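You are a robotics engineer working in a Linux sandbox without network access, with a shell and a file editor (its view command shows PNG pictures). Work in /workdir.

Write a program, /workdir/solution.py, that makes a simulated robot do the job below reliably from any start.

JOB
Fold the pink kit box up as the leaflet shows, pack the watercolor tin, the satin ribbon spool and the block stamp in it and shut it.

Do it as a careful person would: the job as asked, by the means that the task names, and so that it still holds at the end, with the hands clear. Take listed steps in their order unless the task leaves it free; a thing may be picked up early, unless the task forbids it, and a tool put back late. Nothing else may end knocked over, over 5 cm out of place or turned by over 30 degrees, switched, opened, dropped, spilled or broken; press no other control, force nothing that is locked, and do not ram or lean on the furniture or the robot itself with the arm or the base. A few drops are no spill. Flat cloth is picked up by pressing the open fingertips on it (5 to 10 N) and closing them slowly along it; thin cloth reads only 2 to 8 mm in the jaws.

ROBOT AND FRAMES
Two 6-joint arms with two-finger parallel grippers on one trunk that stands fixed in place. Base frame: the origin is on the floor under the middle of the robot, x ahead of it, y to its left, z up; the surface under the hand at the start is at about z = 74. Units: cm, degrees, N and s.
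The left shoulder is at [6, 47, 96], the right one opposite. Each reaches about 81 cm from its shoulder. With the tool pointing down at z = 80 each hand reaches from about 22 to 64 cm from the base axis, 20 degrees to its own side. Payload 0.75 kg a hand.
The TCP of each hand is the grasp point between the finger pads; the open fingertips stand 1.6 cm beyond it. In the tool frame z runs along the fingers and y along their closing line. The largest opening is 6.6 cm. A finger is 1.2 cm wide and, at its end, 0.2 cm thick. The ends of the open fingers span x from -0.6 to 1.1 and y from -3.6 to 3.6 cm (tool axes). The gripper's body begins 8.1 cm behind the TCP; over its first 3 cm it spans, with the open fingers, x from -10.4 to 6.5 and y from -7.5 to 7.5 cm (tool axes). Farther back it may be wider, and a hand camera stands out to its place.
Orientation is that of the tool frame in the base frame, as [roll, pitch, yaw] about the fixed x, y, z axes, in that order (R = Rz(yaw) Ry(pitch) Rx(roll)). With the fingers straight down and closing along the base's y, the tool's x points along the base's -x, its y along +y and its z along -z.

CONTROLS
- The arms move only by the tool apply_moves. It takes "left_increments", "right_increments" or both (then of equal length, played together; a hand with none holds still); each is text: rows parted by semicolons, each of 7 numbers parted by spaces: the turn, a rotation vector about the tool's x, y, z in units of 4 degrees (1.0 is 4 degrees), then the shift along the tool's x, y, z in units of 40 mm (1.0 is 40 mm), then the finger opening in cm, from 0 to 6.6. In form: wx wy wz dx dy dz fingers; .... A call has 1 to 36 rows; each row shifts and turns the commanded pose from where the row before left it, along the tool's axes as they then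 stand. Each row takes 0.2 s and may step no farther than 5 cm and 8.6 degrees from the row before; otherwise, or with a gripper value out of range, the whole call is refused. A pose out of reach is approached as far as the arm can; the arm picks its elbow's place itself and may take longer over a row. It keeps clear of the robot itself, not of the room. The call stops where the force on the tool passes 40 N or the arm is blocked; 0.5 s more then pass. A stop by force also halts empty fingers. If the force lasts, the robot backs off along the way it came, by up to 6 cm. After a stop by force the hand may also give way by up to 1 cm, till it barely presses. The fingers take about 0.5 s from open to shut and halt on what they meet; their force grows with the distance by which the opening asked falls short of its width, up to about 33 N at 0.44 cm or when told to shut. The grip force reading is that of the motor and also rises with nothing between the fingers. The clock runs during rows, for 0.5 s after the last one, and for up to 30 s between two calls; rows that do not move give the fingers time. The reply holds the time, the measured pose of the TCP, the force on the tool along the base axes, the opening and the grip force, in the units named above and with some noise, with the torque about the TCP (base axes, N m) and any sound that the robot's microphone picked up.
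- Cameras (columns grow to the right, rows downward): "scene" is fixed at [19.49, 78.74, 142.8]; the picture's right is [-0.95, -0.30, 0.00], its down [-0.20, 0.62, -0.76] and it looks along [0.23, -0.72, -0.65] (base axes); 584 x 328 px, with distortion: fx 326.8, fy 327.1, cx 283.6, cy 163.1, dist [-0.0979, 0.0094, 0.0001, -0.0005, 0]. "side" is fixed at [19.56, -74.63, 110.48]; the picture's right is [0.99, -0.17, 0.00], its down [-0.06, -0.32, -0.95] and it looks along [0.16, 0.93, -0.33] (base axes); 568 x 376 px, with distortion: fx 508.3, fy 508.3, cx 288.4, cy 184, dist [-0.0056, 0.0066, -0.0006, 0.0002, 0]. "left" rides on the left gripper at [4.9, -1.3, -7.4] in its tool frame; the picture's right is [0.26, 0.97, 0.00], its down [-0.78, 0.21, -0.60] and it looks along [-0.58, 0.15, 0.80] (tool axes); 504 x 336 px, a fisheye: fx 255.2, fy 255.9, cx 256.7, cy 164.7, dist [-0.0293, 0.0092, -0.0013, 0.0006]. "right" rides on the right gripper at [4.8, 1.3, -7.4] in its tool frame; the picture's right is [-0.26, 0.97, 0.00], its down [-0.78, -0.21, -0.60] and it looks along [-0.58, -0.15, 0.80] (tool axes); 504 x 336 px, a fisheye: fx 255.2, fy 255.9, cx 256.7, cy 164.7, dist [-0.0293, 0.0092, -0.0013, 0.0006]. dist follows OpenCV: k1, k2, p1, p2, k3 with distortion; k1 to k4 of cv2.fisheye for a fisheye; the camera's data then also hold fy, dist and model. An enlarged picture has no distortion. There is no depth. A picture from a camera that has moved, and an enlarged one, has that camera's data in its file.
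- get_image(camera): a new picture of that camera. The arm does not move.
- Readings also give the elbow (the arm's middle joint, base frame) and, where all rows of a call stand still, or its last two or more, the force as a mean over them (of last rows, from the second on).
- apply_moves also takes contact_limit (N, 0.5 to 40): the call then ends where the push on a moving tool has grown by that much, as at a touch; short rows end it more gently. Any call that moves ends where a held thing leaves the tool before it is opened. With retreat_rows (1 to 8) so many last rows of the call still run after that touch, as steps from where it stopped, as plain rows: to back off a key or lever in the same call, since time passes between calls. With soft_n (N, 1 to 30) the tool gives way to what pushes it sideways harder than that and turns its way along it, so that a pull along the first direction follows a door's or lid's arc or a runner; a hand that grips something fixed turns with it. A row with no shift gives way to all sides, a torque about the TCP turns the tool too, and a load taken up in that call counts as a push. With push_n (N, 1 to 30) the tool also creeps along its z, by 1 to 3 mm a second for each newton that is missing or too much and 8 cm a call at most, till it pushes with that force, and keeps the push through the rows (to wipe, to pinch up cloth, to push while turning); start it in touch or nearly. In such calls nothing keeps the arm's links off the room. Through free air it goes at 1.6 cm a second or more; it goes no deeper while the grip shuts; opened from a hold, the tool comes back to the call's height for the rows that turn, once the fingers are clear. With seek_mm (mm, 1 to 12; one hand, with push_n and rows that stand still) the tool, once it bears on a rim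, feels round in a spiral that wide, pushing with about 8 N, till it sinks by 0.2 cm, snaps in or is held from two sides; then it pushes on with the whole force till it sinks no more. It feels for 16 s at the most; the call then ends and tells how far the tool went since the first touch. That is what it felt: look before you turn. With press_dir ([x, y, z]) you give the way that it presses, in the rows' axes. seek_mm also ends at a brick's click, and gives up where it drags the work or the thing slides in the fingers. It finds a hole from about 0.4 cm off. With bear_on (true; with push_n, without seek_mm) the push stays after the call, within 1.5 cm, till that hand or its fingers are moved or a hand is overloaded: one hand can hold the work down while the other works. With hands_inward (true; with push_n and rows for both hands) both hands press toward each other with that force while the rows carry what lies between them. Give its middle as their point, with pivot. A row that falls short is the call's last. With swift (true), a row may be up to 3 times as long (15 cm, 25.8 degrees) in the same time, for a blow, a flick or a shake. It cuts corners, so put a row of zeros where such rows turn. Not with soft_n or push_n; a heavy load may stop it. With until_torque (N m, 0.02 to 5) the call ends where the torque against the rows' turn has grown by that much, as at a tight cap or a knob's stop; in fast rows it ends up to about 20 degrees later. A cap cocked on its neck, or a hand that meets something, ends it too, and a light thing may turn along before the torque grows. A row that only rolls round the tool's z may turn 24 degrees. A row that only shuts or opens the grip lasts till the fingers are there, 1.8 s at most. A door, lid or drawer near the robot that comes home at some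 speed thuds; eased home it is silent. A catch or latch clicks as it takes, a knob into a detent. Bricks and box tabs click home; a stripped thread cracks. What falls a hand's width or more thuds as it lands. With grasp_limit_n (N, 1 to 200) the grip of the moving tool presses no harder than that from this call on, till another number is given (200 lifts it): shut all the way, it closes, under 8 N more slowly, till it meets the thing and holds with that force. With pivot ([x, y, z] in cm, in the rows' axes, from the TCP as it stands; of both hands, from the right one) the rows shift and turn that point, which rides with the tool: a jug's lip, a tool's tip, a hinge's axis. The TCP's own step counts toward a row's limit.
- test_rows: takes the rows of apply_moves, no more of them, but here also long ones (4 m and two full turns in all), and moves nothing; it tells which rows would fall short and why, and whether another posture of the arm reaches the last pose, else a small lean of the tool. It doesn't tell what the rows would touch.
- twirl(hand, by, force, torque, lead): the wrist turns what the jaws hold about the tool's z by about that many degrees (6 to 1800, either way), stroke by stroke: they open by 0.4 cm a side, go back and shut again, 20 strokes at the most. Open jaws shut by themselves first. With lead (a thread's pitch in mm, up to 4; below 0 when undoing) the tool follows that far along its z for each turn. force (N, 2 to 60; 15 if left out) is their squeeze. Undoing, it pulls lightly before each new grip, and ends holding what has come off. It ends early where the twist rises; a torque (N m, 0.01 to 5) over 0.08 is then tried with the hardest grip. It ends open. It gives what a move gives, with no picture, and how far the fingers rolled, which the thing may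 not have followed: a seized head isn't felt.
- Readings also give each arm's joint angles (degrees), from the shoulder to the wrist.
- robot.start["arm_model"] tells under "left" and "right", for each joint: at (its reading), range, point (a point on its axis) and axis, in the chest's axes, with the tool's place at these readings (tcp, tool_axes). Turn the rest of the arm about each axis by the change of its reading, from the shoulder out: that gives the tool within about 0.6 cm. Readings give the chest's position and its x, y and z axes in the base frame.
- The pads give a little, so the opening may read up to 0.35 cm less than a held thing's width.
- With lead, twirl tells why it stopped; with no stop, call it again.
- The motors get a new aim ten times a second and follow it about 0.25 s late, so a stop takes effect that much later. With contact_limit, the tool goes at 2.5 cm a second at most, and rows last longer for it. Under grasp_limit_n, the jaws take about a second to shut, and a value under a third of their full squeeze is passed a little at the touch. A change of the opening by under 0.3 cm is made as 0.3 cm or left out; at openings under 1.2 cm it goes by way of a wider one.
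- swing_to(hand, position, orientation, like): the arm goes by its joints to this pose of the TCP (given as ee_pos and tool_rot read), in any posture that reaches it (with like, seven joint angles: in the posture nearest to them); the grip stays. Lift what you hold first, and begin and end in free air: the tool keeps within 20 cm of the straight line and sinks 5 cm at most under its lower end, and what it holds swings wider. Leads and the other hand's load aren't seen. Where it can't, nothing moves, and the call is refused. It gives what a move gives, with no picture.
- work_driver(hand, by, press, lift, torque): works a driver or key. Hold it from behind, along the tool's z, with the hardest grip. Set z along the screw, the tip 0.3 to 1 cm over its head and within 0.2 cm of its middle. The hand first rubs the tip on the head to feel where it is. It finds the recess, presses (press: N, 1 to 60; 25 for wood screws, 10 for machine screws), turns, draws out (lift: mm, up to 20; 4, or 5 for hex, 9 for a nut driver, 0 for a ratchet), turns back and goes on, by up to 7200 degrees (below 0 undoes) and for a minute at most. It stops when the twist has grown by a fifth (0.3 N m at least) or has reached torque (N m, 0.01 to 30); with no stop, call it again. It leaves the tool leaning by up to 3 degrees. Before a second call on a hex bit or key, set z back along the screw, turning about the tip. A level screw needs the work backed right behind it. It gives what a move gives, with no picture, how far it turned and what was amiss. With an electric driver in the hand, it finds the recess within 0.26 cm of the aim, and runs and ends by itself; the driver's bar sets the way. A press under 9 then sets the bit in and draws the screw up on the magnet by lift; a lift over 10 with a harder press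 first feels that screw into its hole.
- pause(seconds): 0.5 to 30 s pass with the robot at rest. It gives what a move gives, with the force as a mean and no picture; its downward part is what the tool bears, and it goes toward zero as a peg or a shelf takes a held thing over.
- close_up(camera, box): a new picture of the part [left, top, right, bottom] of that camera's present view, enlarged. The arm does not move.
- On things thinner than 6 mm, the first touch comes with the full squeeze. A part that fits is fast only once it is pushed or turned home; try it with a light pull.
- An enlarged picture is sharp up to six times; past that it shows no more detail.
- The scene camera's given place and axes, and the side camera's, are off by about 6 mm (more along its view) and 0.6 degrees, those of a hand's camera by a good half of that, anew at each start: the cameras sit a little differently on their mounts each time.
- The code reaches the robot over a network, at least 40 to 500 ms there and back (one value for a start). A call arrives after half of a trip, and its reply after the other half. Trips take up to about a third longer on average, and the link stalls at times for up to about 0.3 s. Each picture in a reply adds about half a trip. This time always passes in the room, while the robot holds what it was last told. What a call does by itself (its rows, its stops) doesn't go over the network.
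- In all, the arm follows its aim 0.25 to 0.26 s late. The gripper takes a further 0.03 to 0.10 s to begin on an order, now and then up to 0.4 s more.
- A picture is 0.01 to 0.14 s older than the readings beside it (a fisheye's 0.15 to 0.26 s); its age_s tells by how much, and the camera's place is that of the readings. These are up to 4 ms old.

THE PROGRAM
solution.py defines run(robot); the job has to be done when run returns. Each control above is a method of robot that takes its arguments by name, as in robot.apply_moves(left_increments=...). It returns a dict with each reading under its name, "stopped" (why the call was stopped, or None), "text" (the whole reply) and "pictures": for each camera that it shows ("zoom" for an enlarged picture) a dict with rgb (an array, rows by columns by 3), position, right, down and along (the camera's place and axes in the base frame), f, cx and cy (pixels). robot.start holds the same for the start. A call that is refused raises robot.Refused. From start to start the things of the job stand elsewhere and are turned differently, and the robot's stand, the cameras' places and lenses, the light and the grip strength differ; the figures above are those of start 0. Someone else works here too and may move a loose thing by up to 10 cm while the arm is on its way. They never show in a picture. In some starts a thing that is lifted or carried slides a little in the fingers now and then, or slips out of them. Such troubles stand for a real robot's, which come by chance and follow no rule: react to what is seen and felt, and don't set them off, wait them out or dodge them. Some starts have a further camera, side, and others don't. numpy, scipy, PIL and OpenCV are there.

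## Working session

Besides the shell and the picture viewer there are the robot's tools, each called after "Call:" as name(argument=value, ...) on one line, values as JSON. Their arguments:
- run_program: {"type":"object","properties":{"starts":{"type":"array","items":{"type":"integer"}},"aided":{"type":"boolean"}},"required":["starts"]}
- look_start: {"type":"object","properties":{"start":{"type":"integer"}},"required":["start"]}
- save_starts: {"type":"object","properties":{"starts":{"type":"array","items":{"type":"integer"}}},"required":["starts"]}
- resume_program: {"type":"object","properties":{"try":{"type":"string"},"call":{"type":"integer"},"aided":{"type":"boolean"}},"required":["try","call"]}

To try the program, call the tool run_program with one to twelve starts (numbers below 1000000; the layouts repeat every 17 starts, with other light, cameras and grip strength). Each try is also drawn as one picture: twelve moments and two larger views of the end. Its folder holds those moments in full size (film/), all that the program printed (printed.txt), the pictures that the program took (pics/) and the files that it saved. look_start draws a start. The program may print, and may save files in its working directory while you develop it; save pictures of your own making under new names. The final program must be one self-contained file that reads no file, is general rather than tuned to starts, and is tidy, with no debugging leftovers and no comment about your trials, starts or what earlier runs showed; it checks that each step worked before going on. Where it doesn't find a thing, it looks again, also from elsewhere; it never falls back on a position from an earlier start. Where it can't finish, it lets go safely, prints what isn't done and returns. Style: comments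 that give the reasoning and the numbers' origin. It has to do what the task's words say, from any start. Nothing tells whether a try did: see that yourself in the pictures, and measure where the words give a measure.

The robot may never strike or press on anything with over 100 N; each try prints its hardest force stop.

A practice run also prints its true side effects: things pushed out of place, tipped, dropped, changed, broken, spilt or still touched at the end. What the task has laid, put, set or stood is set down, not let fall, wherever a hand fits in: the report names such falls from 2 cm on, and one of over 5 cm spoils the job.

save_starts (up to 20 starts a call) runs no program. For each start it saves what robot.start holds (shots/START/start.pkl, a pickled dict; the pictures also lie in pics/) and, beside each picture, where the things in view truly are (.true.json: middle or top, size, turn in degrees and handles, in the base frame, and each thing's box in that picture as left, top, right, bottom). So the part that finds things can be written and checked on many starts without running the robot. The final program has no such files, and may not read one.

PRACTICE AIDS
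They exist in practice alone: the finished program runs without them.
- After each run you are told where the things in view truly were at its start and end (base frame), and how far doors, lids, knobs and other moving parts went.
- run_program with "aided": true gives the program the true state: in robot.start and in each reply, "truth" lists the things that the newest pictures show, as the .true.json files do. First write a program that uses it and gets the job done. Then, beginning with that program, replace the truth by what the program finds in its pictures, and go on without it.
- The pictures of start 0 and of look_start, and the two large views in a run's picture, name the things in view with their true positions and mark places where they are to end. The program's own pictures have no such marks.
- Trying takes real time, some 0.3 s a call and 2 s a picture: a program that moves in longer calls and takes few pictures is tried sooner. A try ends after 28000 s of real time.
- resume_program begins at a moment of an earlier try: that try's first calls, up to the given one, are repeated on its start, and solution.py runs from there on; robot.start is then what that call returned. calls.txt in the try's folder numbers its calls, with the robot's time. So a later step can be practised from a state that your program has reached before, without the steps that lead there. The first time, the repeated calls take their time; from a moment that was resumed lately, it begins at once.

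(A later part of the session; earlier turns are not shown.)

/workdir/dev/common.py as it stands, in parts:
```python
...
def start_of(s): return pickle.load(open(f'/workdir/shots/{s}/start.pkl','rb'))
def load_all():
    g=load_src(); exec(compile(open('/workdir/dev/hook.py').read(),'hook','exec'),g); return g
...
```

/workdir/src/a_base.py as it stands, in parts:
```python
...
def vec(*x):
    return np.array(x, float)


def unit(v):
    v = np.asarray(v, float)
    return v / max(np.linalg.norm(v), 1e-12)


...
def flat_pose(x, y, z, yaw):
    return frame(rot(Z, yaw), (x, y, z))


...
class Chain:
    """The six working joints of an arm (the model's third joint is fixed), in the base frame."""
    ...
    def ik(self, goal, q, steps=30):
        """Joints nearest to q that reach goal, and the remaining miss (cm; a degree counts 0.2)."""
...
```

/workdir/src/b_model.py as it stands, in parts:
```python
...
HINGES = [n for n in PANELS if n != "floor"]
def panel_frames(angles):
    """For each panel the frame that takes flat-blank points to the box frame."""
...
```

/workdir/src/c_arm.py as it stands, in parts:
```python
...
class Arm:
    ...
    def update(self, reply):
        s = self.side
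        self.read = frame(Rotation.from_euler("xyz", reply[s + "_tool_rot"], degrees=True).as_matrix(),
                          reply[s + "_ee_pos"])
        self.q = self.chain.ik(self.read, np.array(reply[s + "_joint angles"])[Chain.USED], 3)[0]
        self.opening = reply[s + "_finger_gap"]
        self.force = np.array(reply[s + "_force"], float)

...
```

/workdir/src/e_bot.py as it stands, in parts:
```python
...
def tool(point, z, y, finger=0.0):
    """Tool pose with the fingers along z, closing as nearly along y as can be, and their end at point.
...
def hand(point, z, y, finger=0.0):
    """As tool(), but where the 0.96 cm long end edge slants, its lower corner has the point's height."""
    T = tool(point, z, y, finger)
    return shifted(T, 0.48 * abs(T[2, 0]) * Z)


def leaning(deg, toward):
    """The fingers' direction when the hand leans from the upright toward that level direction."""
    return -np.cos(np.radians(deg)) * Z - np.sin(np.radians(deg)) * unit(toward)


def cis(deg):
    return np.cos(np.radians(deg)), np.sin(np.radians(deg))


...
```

```bash
cd /workdir && cat > dev/reach_w.py <<'E'
import sys; sys.path.insert(0,'/workdir/dev'); from common import *
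g=load_all(); globals().update({k:v for k,v in g.items() if not k.startswith('__')})
st=start_of(7); ch={s:Chain(st,s) for s in ('left','right')}
def track(side, poses):
    c=ch[side]; best=None
    for q in ([30,20,90,0,60,0],[30,20,90,0,60,120],[30,20,90,0,60,-120],[30,20,90,70,60,0],[30,20,90,-70,60,0]):
        Q=[]; 
        for T in poses:
            q,m=c.ik(T,q,60); Q.append(q)
            if m>0.05: break
        else:
            Q=np.array(Q); mar=min(np.minimum(Q-c.lo,c.hi-Q).min(), Q[:,2].min()-15, np.abs(Q[:,4]).min())
            if Q[:,4].min()>0 and (best is None or mar>best[0]): best=(mar,Q)
    return best or (-1,None)
A0={n:0 for n in HINGES}
def on(B,name,p,z,x,**a): return B@panel_frames(dict(A0,**a))[name]@tool(vec(*p),z,np.cross(z,x))
if __name__=='__main__':
  for x,y,yaw in ((39,5,0),(39,5,15),(41,5,30),(44,3,30),(44,0,45),(39,12,0),(36,5,0)):
    B=flat_pose(x,y,74.14,yaw); out=[]
    for n,s in (('wingR',1),('wingL',-1)):
        c,d=cis(30); z=-vec(s*d,c,0); xx=vec(-s*c,d,0)
        out.append(track('left',[on(B,n,vec(s*11.8,23.6,0)-5*z,z,xx,back=52)]+[on(B,n,(s*11.8,23.6,0),z,xx,back=52,**{n:a}) for a in np.linspace(0,112,8)])[0])
        for sg in (1,-1):
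            z,xx=-unit(vec(s,1,0)),sg*unit(vec(s,-1,0))
            out.append(track('left',[on(B,'lid',(s*u,23.6,h),z,xx,back=52) for u,h in ((12.5,2),(8,2),(4.5,1))])[0])
    c,d=cis(50); z=vec(c,-d,0)
    for sg in (1,-1):
        out.append(track('left',[on(B,'flap',vec(-4,31.4,0)-5*z,z,sg*vec(-d,-c,0),back=52)]+[on(B,'flap',(-4,31.4,0),z,sg*vec(-d,-c,0),back=52,flap=a) for a in np.linspace(0,125,8)])[0])
    out.append(track('right',[B@hand(vec(0,-7.3,h),-Z,Y) for h in (8,3)])[0])
    print(x,y,yaw,np.round(out))
E
python3 dev/reach_w.py
```

```text
39 5 0 [ 8. -1. -1.  5. -1. 21. -1. -1. 17.]
39 5 15 [34. -1. 20. 25. -1. 32.  5.  6. 13.]
41 5 30 [45. -1. 34. 44. -1. 46. -1. -1. -1.]
44 3 30 [40. -1. 29. 44. -1. 49. -1. -1. -1.]
44 0 45 [49. -1. 43. 42. -1. 31. -1. -1. -1.]
39 12 0 [11. -1. -1. -1. -1.  0. 13. -1. -1.]
36 5 0 [20. -1. -1. 14. -1. 20. -1. -1. 21.]
```

```bash
cd /workdir && cat > /tmp/a.py <<'E'
import sys; sys.path.insert(0,'/workdir/dev'); from reach_w import *
for x,y,yaw in ((39,5,0),(39,5,15),(42,5,15),(42,5,25),(42,0,15),(39,0,15)):
    B=flat_pose(x,y,74.14,yaw); out=[]
    for gam in (30,45,60,75):
        c,d=cis(gam); z=vec(c,-d,0)
        o=[]
        for sg in (1,-1):
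            r=track('left',[on(B,'flap',vec(-4,31.4,0)-4*z,z,sg*vec(-d,-c,0),back=52)]+[on(B,'flap',(-4,31.4,0),z,sg*vec(-d,-c,0),back=52,flap=a) for a in np.linspace(0,120,10)])
            o.append(int(r[0]))
        out.append(o)
    print(x,y,yaw,out, [int(track('right',[B@hand(vec(u,-7.3,h),leaning(l,-X),Y) for h in (8,3)])[0]) for u,l in ((0,0),(0,15),(0,30))])
B=flat_pose(39,5,74.14,15)
for gam in (45,75):
  c,d=cis(gam); z=vec(c,-d,0)
  q=[30,20,90,0,60,0]
  for a in np.linspace(0,120,5):
    q,m=ch['left'].ik(on(B,'flap',(-4,31.4,0),z,vec(-d,-c,0),back=52,flap=a),q,80); print(gam,a,np.round(q),round(m,2))
E
python3 /tmp/a.py
```

```text
39 5 0 [[-1, 16], [-1, 6], [14, -1], [4, -1]] [16, 22, 25]
39 5 15 [[-1, 19], [5, 10], [1, 1], [-1, -1]] [12, 22, 27]
42 5 15 [[-1, 21], [4, 12], [1, 2], [-1, -1]] [6, 18, 24]
42 5 25 [[-1, 11], [1, 2], [-1, -1], [-1, -1]] [-1, 17, 24]
42 0 15 [[-1, 17], [4, 6], [-1, -1], [-1, -1]] [17, 26, 30]
39 0 15 [[-1, 15], [4, 5], [-1, -1], [-1, -1]] [22, 29, 30]
45 0.0 [ 68. -18. 153. -88.  41. 170.] 0.0
45 30.0 [ 71.  -7. 134. -56.  58. 122.] 0.0
45 60.0 [ 72.  10. 114. -47.  79.  97.] 0.0
45 90.0 [ 72.  28.  98. -48.  99.  77.] 0.0
45 120.0 [ 73.  44.  88. -54. 115.  59.] 0.0
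75 0.0 [ 35. -24. 147.  32.  20.  28.] 0.0
75 30.0 [ 50. -10. 124. -13.  53.  73.] 0.0
75 60.0 [ 58.  12. 101. -21.  85.  75.] 0.0
75 90.0 [ 61.  34.  80. -28. 112.  69.] 0.0
75 120.0 [ 63.  55.  65. -40. 126.  58.] 3.39
```

```bash
cd /workdir && ls src dev && wc -l src/*.py dev/*.py
```

```text
dev:
an_cal.py
an_cal2.py
an_cal3.py
an_k.py
body.py
cal.pkl
cfg.py
common.py
dry.py
fing0.py
fing1.py
fit0.py
geo0.py
holdopt.py
hook.py
mont.py
plan_view.py
reach_w.py
rect0.py
x1.py
x2.py
x3.py
x4.py
x5.py
x6.py
x_cal.py
y1.py
y2.py
y2_roll.py

src:
a_base.py
b_model.py
c_arm.py
d_track.py
e_bot.py
f_fold.py
   207 src/a_base.py
   109 src/b_model.py
   133 src/c_arm.py
   171 src/d_track.py
   150 src/e_bot.py
   291 src/f_fold.py
    22 dev/an_cal.py
    34 dev/an_cal2.py
    27 dev/an_cal3.py
     9 dev/an_k.py
    14 dev/body.py
     1 dev/cfg.py
    27 dev/common.py
    54 dev/dry.py
    14 dev/fing0.py
    61 dev/fing1.py
    52 dev/fit0.py
    16 dev/geo0.py
    38 dev/holdopt.py
    78 dev/hook.py
    15 dev/mont.py
    17 dev/plan_view.py
    30 dev/reach_w.py
    14 dev/rect0.py
    31 dev/x1.py
    28 dev/x2.py
    18 dev/x3.py
    28 dev/x4.py
    48 dev/x5.py
    28 dev/x6.py
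    51 dev/x_cal.py
    78 dev/y1.py
    38 dev/y2.py
    28 dev/y2_roll.py
  1960 total
```

```bash
cd /workdir && cat src/a_base.py src/b_model.py src/c_arm.py
```

```text
import re

import numpy as np
import cv2
from scipy.spatial.transform import Rotation
from scipy.optimize import least_squares
from scipy.ndimage import map_coordinates


# ---------------------------------------------------------------- geometry (cm, degrees)

def vec(*x):
    return np.array(x, float)


def unit(v):
    v = np.asarray(v, float)
    return v / max(np.linalg.norm(v), 1e-12)


def rot(axis, deg):
    return cv2.Rodrigues(unit(axis) * np.radians(deg))[0]


def rotvec(R):
    return np.degrees(Rotation.from_matrix(R).as_rotvec())


def from_rotvec(w):
    return cv2.Rodrigues(np.radians(np.asarray(w, float)))[0]


def frame(R=None, p=(0, 0, 0)):
    T = np.eye(4)
    if R is not None:
        T[:3, :3] = R
    T[:3, 3] = p
    return T


def inv(T):
    return frame(T[:3, :3].T, -T[:3, :3].T @ T[:3, 3])


def apply(T, pts):
    return np.asarray(pts, float) @ T[:3, :3].T + T[:3, 3]


def turn_about(point, axis, deg):
    R = rot(axis, deg)
    return frame(R, np.asarray(point, float) - R @ point)


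def twist(x):
    """Frame from a shift (x[:3]) and a rotation vector (x[3:6])."""
    return frame(from_rotvec(x[3:6]), x[:3])


def untwist(T):
    return np.r_[T[:3, 3], rotvec(T[:3, :3])]


def blend(A, B, s):
    w = rotvec(A[:3, :3].T @ B[:3, :3])
    return frame(A[:3, :3] @ from_rotvec(w * s), A[:3, 3] + s * (B[:3, 3] - A[:3, 3]))


def gap_between(A, B):
    """Distance and angle between two poses."""
    return np.linalg.norm(A[:3, 3] - B[:3, 3]), np.linalg.norm(rotvec(A[:3, :3].T @ B[:3, :3]))


def shifted(T, d):
    return frame(T[:3, :3], T[:3, 3] + d)


def flat_pose(x, y, z, yaw):
    return frame(rot(Z, yaw), (x, y, z))


def yaw_of(T):
    return np.degrees(np.arctan2(T[1, 0], T[0, 0]))


def wrap(deg, period=360.0):
    return (deg + period / 2) % period - period / 2


X, Y, Z = np.eye(3)


# ---------------------------------------------------------------- cameras

class Picture:
    """A picture with its lens; pose takes camera axes (right, down, along) to the base frame."""

    def __init__(self, data):
        self.rgb = np.asarray(data["rgb"])
        self.h, self.w = self.rgb.shape[:2]
        u, _, vt = np.linalg.svd(np.array([data["right"], data["down"], data["along"]], float).T)
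        self.pose = frame(u @ vt, data["position"])
        self.f = vec(data["f"], data.get("fy", data["f"]))
        self.c = vec(data["cx"], data["cy"])
        self.fisheye = data.get("model") == "fisheye"
        self.dist = np.array(data["dist"], float) if data.get("dist") is not None else None

    def project(self, pts, pose=None):
        """Pixels of points; those behind the lens or past its valid field land far outside."""
        P = apply(inv(self.pose if pose is None else pose), pts)
        rho = np.maximum(np.hypot(P[..., 0], P[..., 1]), 1e-9)
        theta = np.arctan2(rho, P[..., 2])
        if self.fisheye:
            k, t2 = self.dist, theta ** 2
            xy = P[..., :2] * (theta * (1 + t2 * (k[0] + t2 * (k[1] + t2 * (k[2] + t2 * k[3])))) / rho)[..., None]
        else:
            xy = P[..., :2] / np.maximum(P[..., 2:], 1e-3)
            if self.dist is not None:
                xy = self._distort(np.clip(xy, -1.6, 1.6))
        return np.where((theta < 1.4)[..., None], xy * self.f + self.c, -1e4)

    def _distort(self, xy):
        k1, k2, p1, p2, k3 = self.dist
        x, y = xy[..., 0], xy[..., 1]
        r2 = x * x + y * y
        g = 1 + r2 * (k1 + r2 * (k2 + r2 * k3))
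        return np.stack([x * g + 2 * p1 * x * y + p2 * (r2 + 2 * x * x),
                         y * g + p1 * (r2 + 2 * y * y) + 2 * p2 * x * y], -1)

    def rays(self, px, pose=None):
        xy = (np.asarray(px, float) - self.c) / self.f
        if self.fisheye:
            rho = np.maximum(np.hypot(xy[..., 0], xy[..., 1]), 1e-9)
            k, theta = self.dist, rho.copy()
            for _ in range(8):
                t2 = theta ** 2
                theta = rho / (1 + t2 * (k[0] + t2 * (k[1] + t2 * (k[2] + t2 * k[3]))))
            d = np.concatenate([xy * (np.sin(theta) / rho)[..., None], np.cos(theta)[..., None]], -1)
        else:
            und = xy.copy()
            if self.dist is not None:
                for _ in range(12):
                    und += xy - self._distort(und)
            d = np.concatenate([und, np.ones_like(und[..., :1])], -1)
            d /= np.linalg.norm(d, axis=-1, keepdims=True)
        return d @ (self.pose if pose is None else pose)[:3, :3].T

    def on_plane(self, px, z):
        d, o = self.rays(px), self.pose[:3, 3]
        return o + d * ((z - o[2]) / np.minimum(d[..., 2], -1e-3))[..., None]

    def inside(self, px, margin=2):
        return ((px[..., 0] >= margin) & (px[..., 0] <= self.w - 1 - margin) &
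                (px[..., 1] >= margin) & (px[..., 1] <= self.h - 1 - margin))

    def plan(self, T, lo, hi, step):
        """The picture laid on the xy plane of frame T (rows: y, columns: x), and where it is valid."""
        gx, gy = np.meshgrid(np.arange(lo[0], hi[0], step), np.arange(lo[1], hi[1], step))
        px = self.project(apply(T, np.stack([gx, gy, 0 * gx], -1))).astype(np.float32)
        return cv2.remap(self.rgb, px[..., 0], px[..., 1], cv2.INTER_LINEAR), self.inside(px, 1)


# ---------------------------------------------------------------- arm kinematics

class Chain:
    """The six working joints of an arm (the model's third joint is fixed), in the base frame."""
    USED = [0, 1, 3, 4, 5, 6]

    def __init__(self, start, side):
        m = start["arm_model"][side]
        chest = frame(np.array(start["chest axes"], float).T, start["chest position"])
        self.q0 = np.array(m["at"], float)[self.USED]
        self.lo, self.hi = np.array(m["range"], float)[self.USED].T
        self.points = apply(chest, np.array(m["point"], float)[self.USED])
        self.axes = np.array([unit(chest[:3, :3] @ m["axis"][i]) for i in self.USED])
        u, _, vt = np.linalg.svd(np.array(m["tool_axes"], float).T)
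        self.tool0 = chest @ frame(u @ vt, m["tcp"])

    def links(self, q):
        """Tool pose, and each joint's point and axis."""
        T, points, axes = np.eye(4), [], []
        for p, a, d in zip(self.points, self.axes, np.asarray(q) - self.q0):
            points.append(apply(T, p))
            axes.append(T[:3, :3] @ a)
            T = T @ turn_about(p, a, d)
        return T @ self.tool0, np.array(points), np.array(axes)

    def fk(self, q):
        return self.links(q)[0]

    def jacobian(self, q):
        """Tool pose and its change (cm, degrees; base axes) for a degree of each joint."""
        T, points, axes = self.links(q)
        return T, np.vstack([np.radians(np.cross(axes, T[:3, 3] - points)).T, axes.T])

    def ik(self, goal, q, steps=30):
        """Joints nearest to q that reach goal, and the remaining miss (cm; a degree counts 0.2)."""
        q = np.array(q, float)
        weight = vec(1, 1, 1, 0.2, 0.2, 0.2)
        for _ in range(steps):
            T, J = self.jacobian(q)
            e = weight * np.r_[goal[:3, 3] - T[:3, 3], rotvec(goal[:3, :3] @ T[:3, :3].T)]
            if np.linalg.norm(e) < 2e-3:
                break
            J = J * weight[:, None]
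            dq = np.linalg.solve(J.T @ J + 1e-5 * np.eye(6), J.T @ e)
            q = np.clip(q + dq / max(1.0, np.abs(dq).max() / 20), self.lo, self.hi)
        return q, np.linalg.norm(e)


# ---------------------------------------------------------------- the kit box
# Box frame: origin in the middle of the floor panel, in the board's middle plane; x (u) across
# the blank, y (v) toward the lid, z up. Sizes are those of the die-cut, measured on the flat blank.

HALF = 0.14                    # half the board's thickness
SIDE_U, WALL_V, EAR_V, HEIGHT = 8.65, 7.65, 7.33, 6.3
LID_U, LID_LEN, ROLL = 8.22, 14.3, 0.67


class Panel:
    """Outline in the flat blank, starting with the two ends of the hinge; cut lists the free edges."""

    def __init__(self, parent, hinge, axis, outline, creases=()):
        self.parent, self.hinge, self.axis = parent, vec(*hinge, 0), np.asarray(axis, float)
        self.outline = np.array(outline, float)
        self.cut = [i for i in range(1, len(outline)) if i not in creases]


def make_panels():
    def mirrored(half):
        return [(-half[0][0], half[0][1])] + half + [(-u, v) for u, v in half[:0:-1]]

    top = WALL_V + HEIGHT
    p = {"floor": Panel(None, (0, 0), Z, mirrored([(SIDE_U, -WALL_V), (SIDE_U, WALL_V)]), (1, 2, 3))}
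    for s, n in ((-1, "L"), (1, "R")):
        p["side" + n] = Panel("floor", (s * SIDE_U, 0), -s * Y, [
            (s * SIDE_U, -EAR_V), (s * SIDE_U, EAR_V), (s * 14.88, EAR_V), (s * 14.88, -EAR_V)], (1, 3))
        for e, m in ((-1, "front"), (1, "back")):
            p[m + "ear" + n] = Panel("side" + n, (s * 11.8, e * EAR_V), e * X, [(s * u, e * v) for u, v in [
                (8.92, EAR_V), (14.72, EAR_V), (14.72, 11.3), (13.72, 13.22), (8.92, 13.22)]])
    p["front"] = Panel("floor", (0, -WALL_V), -X, mirrored([(8.72, -WALL_V), (8.72, -top)]), (2,))
    p["rim"] = Panel("front", (0, -top), -X, mirrored([(8.35, -top), (8.35, -top - ROLL)]), (2,))
    p["inner"] = Panel("rim", (0, -top - ROLL), -X, mirrored([
        (8.35, -top - ROLL), (8.1, -20.6), (6.5, -20.6), (6.3, -20.87), (3.2, -20.87), (3.0, -20.6)]))
    p["back"] = Panel("floor", (0, WALL_V), X, mirrored([(8.62, WALL_V), (8.62, top)]), (2,))
    p["lid"] = Panel("back", (0, top), X, mirrored([(LID_U, top), (LID_U, top + LID_LEN)]), (1, 2, 3))
    for s, n in ((-1, "L"), (1, "R")):
        p["wing" + n] = Panel("lid", (s * LID_U, 21), -s * Y, [(s * u, v) for u, v in [
            (LID_U, 14.63), (LID_U, 27.55), (13.65, 25.5), (13.65, 20.7), (12.6, 18.8), (11.4, 17.0),
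            (10.25, 15.6), (9.1, 14.8)]])
    p["flap"] = Panel("lid", (0, top + LID_LEN), X, mirrored([(7.7, top + LID_LEN), (6.57, 33.7)]))
    return p


PANELS = make_panels()
HINGES = [n for n in PANELS if n != "floor"]


def panel_frames(angles):
    """For each panel the frame that takes flat-blank points to the box frame."""
    frames = {"floor": np.eye(4)}
    for n in HINGES:
        p = PANELS[n]
        frames[n] = frames[p.parent] @ turn_about(p.hinge, p.axis, angles[n])
    return frames


def in_polygon(poly, pts):
    x, y = pts[:, 0, None], pts[:, 1, None]
    a, b = poly, np.roll(poly, -1, 0)
    crossing = (a[:, 1] > y) != (b[:, 1] > y)
    at = a[:, 0] + (y - a[:, 1]) * (b[:, 0] - a[:, 0]) / np.where(b[:, 1] == a[:, 1], 1e-9, b[:, 1] - a[:, 1])
    return (crossing & (x < at)).sum(1) % 2 == 1


def first_panel(frames, origin, dirs):
    """Distance along each ray (box frame) to the first panel, and that panel's index (-1: none)."""
    best, which = np.full(len(dirs), np.inf), np.full(len(dirs), -1)
    for i, (n, p) in enumerate(PANELS.items()):
        back = inv(frames[n])
        o, d = apply(back, origin), dirs @ back[:3, :3].T
        t = (np.sign(o[2]) * HALF - o[2]) / np.where(np.abs(d[:, 2]) < 1e-6, 1e-6, d[:, 2])
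        hit = (t > 0) & (t < best) & in_polygon(p.outline, o[:2] + d[:, :2] * t[:, None])
        best[hit], which[hit] = t[hit], i
    return best, which


def edge_samples(spacing=0.5):
    """Points along all edges: panel index, flat position, outward normal, and whether it is a cut."""
    out = []
    for i, p in enumerate(PANELS.values()):
        poly = p.outline
        turn = np.sign(np.sum(poly[:, 0] * np.roll(poly[:, 1], -1) - poly[:, 1] * np.roll(poly[:, 0], -1)))
        for k in range(len(poly)):
            a, b = poly[k], poly[(k + 1) % len(poly)]
            count = int(np.linalg.norm(b - a) / spacing)
            t = unit(b - a)
            out += [(i, *(a + (b - a) * (j + 0.5) / count), turn * t[1], -turn * t[0], k in p.cut)
                    for j in range(count)]
    a = np.array(out, float)
    zero = np.zeros((len(a), 1))
    return a[:, 0].astype(int), np.hstack([a[:, 1:3], zero]), np.hstack([a[:, 3:5], zero]), a[:, 5] > 0


EDGE_PANEL, EDGE_POINT, EDGE_NORMAL, EDGE_CUT = edge_samples()


def place(frames, panel, pts):
    """Flat-blank points of the given panels in the box frame."""
    T = np.array([frames[n] for n in PANELS])[panel]
    return np.einsum("nij,nj->ni", T[:, :3, :3], pts) + T[:, :3, 3]


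def pinkness(rgb):
    """Magenta against green: about 0 for wood, grey and black, and linear in a blur's mix."""
    c = rgb.astype(np.float32)
    return (c[..., 0] + c[..., 2]) / 2 - c[..., 1]


# ---------------------------------------------------------------- one arm: where it is, how to aim it

DOWN = np.diag([-1.0, 1.0, -1.0])      # fingers down, closing along the base's y
TIP = vec(0.33, 0, 1.6)                # middle of the fingers' end edge, in the tool frame
OPEN = 6.6
STIFFNESS = vec(0.85, 4.0, 4.0, 1.3, 0.7, 0.18)      # N m for a degree that a joint trails its command


class Trouble(Exception):
    """The job cannot go on."""


def gravity_torque(tool, points, axes):
    """N m on each joint, from rough link masses (kg); the filters scale it to the real arm."""
    masses = [(1, 0.8, 0.3 * points[1] + 0.7 * points[2]), (2, 0.32, (points[2] + points[3]) / 2),
              (3, 0.41, (points[3] + points[4]) / 2), (4, 0.12, (points[4] + points[5]) / 2),
              (5, 0.6, apply(tool, (-1.5, 0, -11)))]
    lever = np.zeros((6, 3))
    for link, m, p in masses:
        lever[:link + 1] += m * (p - points[:link + 1])
    return -0.0981 * (axes[:, 0] * lever[:, 1] - axes[:, 1] * lever[:, 0])


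def carried(r):
    """Takes a shift and turn about a point to the shift and turn of the point r away from it."""
    K = np.eye(6)
    K[:3, 3:] = np.radians(np.cross(np.eye(3), r)).T
    return K


def nudged(T, e):
    """T shifted by e[:3] and turned by e[3:] about its own origin, in base axes."""
    return frame(from_rotvec(e[3:6]) @ T[:3, :3], T[:3, 3] + e[:3])


class Arm:
    """Two linear models stand between a wish and a command, both learnt while working.

    The true hand differs from its reading by offsets of the tool, the foot and the joints and by
    flex under weight (`offsets`, kept by the Tracker). The reading trails the command by each
    joint's friction, by sag and by what is unknown of the first command (`lag`, kept here).
    """
    OFFSET_SD = np.r_[0.4, 0.4, 0.4, 0.7, 0.7, 3.0, 0.4, 0.4, 0.4, 0.4, 0.4, 0.4,
                      0.8, 0.8, 0.8, 2.0, 2.0, 0.1, 0.2, 0.8, 0.8, 0.5]

    def __init__(self, start, side):
        self.side, self.chain = side, Chain(start, side)
        self.offsets = np.zeros(len(self.OFFSET_SD))
        self.mount = np.eye(4)          # error of the camera's seat, in the tool frame
        self.q = self.chain.q0
        self.update(start)
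        self.gap = OPEN
        self.friction = np.zeros(6)     # the side of its dead band that each joint is on, -1 to 1
        # Dead bands (degrees), first command's error, sag (degrees per N m), local bias.
        self.lag = np.r_[0.07, 0.9, 0.5, 0.28, 0.27, 0.24, 0, 0, 0.8, 0, 0, 0, 0.16, 0.08, 0.8, 0.8, 0, np.zeros(6)]
        self.lag_cov = np.diag(np.r_[0.04, 0.15, 0.15, 0.08, 0.08, 0.06, 0.2, 0.2, 0.4, 0.8, 0.8, 0.3,
                                     0.05, 0.1, 0.6, 0.6, 1.0, [0.1] * 6] ** 2)
        self.cmd, self.q_cmd, self.q_wish = self.read.copy(), self.q.copy(), self.q.copy()
        self.anchor = self.read[:3, 3].copy()
        self.wish = self.true()
        self.touching = False
        self.load = np.zeros(6)         # what the tool is asked to exert: N and N cm about the TCP
        self.lead = np.zeros(6)         # the joints' lead that exerts it

    def update(self, reply):
        s = self.side
        self.read = frame(Rotation.from_euler("xyz", reply[s + "_tool_rot"], degrees=True).as_matrix(),
                          reply[s + "_ee_pos"])
        self.q = self.chain.ik(self.read, np.array(reply[s + "_joint angles"])[Chain.USED], 3)[0]
        self.opening = reply[s + "_finger_gap"]
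        self.force = np.array(reply[s + "_force"], float)

    def offset_basis(self, q):
        T, J = self.chain.jacobian(q)
        g = gravity_torque(*self.chain.links(q))
        return np.hstack([np.kron(np.eye(2), T[:3, :3]), carried(T[:3, 3] - self.chain.points[1]),
                          J[:, :5], (J * g)[:, 1:]])

    def true(self):
        """Where the tool truly is."""
        return nudged(self.read, self.offset_basis(self.q) @ self.offsets)

    def solve(self, pose, q):
        """Joint readings at which the tool truly has this pose, and the miss."""
        for _ in range(2):
            e = self.offset_basis(q) @ self.offsets
            q, miss = self.chain.ik(frame(from_rotvec(-e[3:]) @ pose[:3, :3], pose[:3, 3] - e[:3]), q)
        return q, miss

    def lag_basis(self, q, friction):
        T, J = self.chain.jacobian(q)
        g = gravity_torque(*self.chain.links(q))
        soft_inverse = np.linalg.solve(J.T @ J + 2e-3 * np.eye(6), J.T)
        return np.hstack([-np.diag(friction), soft_inverse @ carried(T[:3, 3] - self.anchor),
                          np.diag(g)[:, 1:], np.eye(6)])

    def row(self, pose, gap, load):
        """The row that brings the tool truly to pose; commands lead by the lag and by the load."""
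        q, miss = self.solve(pose, self.q_wish)
        if miss > 0.3:
            raise Trouble("the %s hand cannot reach %s" % (self.side, np.round(pose[:3, 3], 1)))
        step = q - self.q_wish
        lead = self.chain.jacobian(q)[1].T @ (load * vec(1, 1, 1, *[np.pi / 180] * 3)) * 0.573 / STIFFNESS
        self.friction = np.clip(self.friction + (step + 0.2 * (lead - self.lead)) / 0.12, -1, 1)
        self.load, self.lead = load, lead
        self.lag_cov[17:, 17:] += np.eye(6) * 0.0012 * np.abs(step).max()
        self.q_cmd = q + lead - self.lag_basis(q, self.friction) @ self.lag
        new = self.chain.fk(self.q_cmd)
        x = untwist(inv(self.cmd) @ new)
        x /= max(1.0, np.linalg.norm(x[:3]) / 4.9, np.linalg.norm(x[3:]) / 8.5)
        self.cmd, self.q_wish, self.wish, self.gap = self.cmd @ twist(x), q, pose, gap
        return " ".join("%.5f" % v for v in (*x[3:] / 4, *x[:3] / 4, gap))

    def learn_lag(self):
        """After a move through free air, the lag that was left tells the model's terms."""
        H = self.lag_basis(self.q, self.friction)
        noise = np.diag(0.07 ** 2 + ((1 - np.abs(self.friction)) * self.lag[:6]) ** 2)
        K = self.lag_cov @ H.T @ np.linalg.inv(H @ self.lag_cov @ H.T + noise)
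        self.lag = self.lag + K @ (self.q - self.q_cmd - H @ self.lag)
        self.lag_cov = self.lag_cov - K @ H @ self.lag_cov

    def restart(self, at):
        """A stop makes the pose that was measured then the new command."""
        self.cmd, self.anchor = at.copy(), at[:3, 3].copy()
        self.lag[6:12] = self.lag_cov[6:12, :] = self.lag_cov[:, 6:12] = 0
        self.lag_cov[6:12, 6:12] = np.diag([0.3, 0.3, 0.5, 1, 1, 1])

    def give_up(self):
        """The wish becomes the pose where the tool is, with no load."""
        self.q_cmd, self.q_wish, self.wish = self.q.copy(), self.q.copy(), self.true()
        self.load, self.lead = np.zeros(6), np.zeros(6)
```

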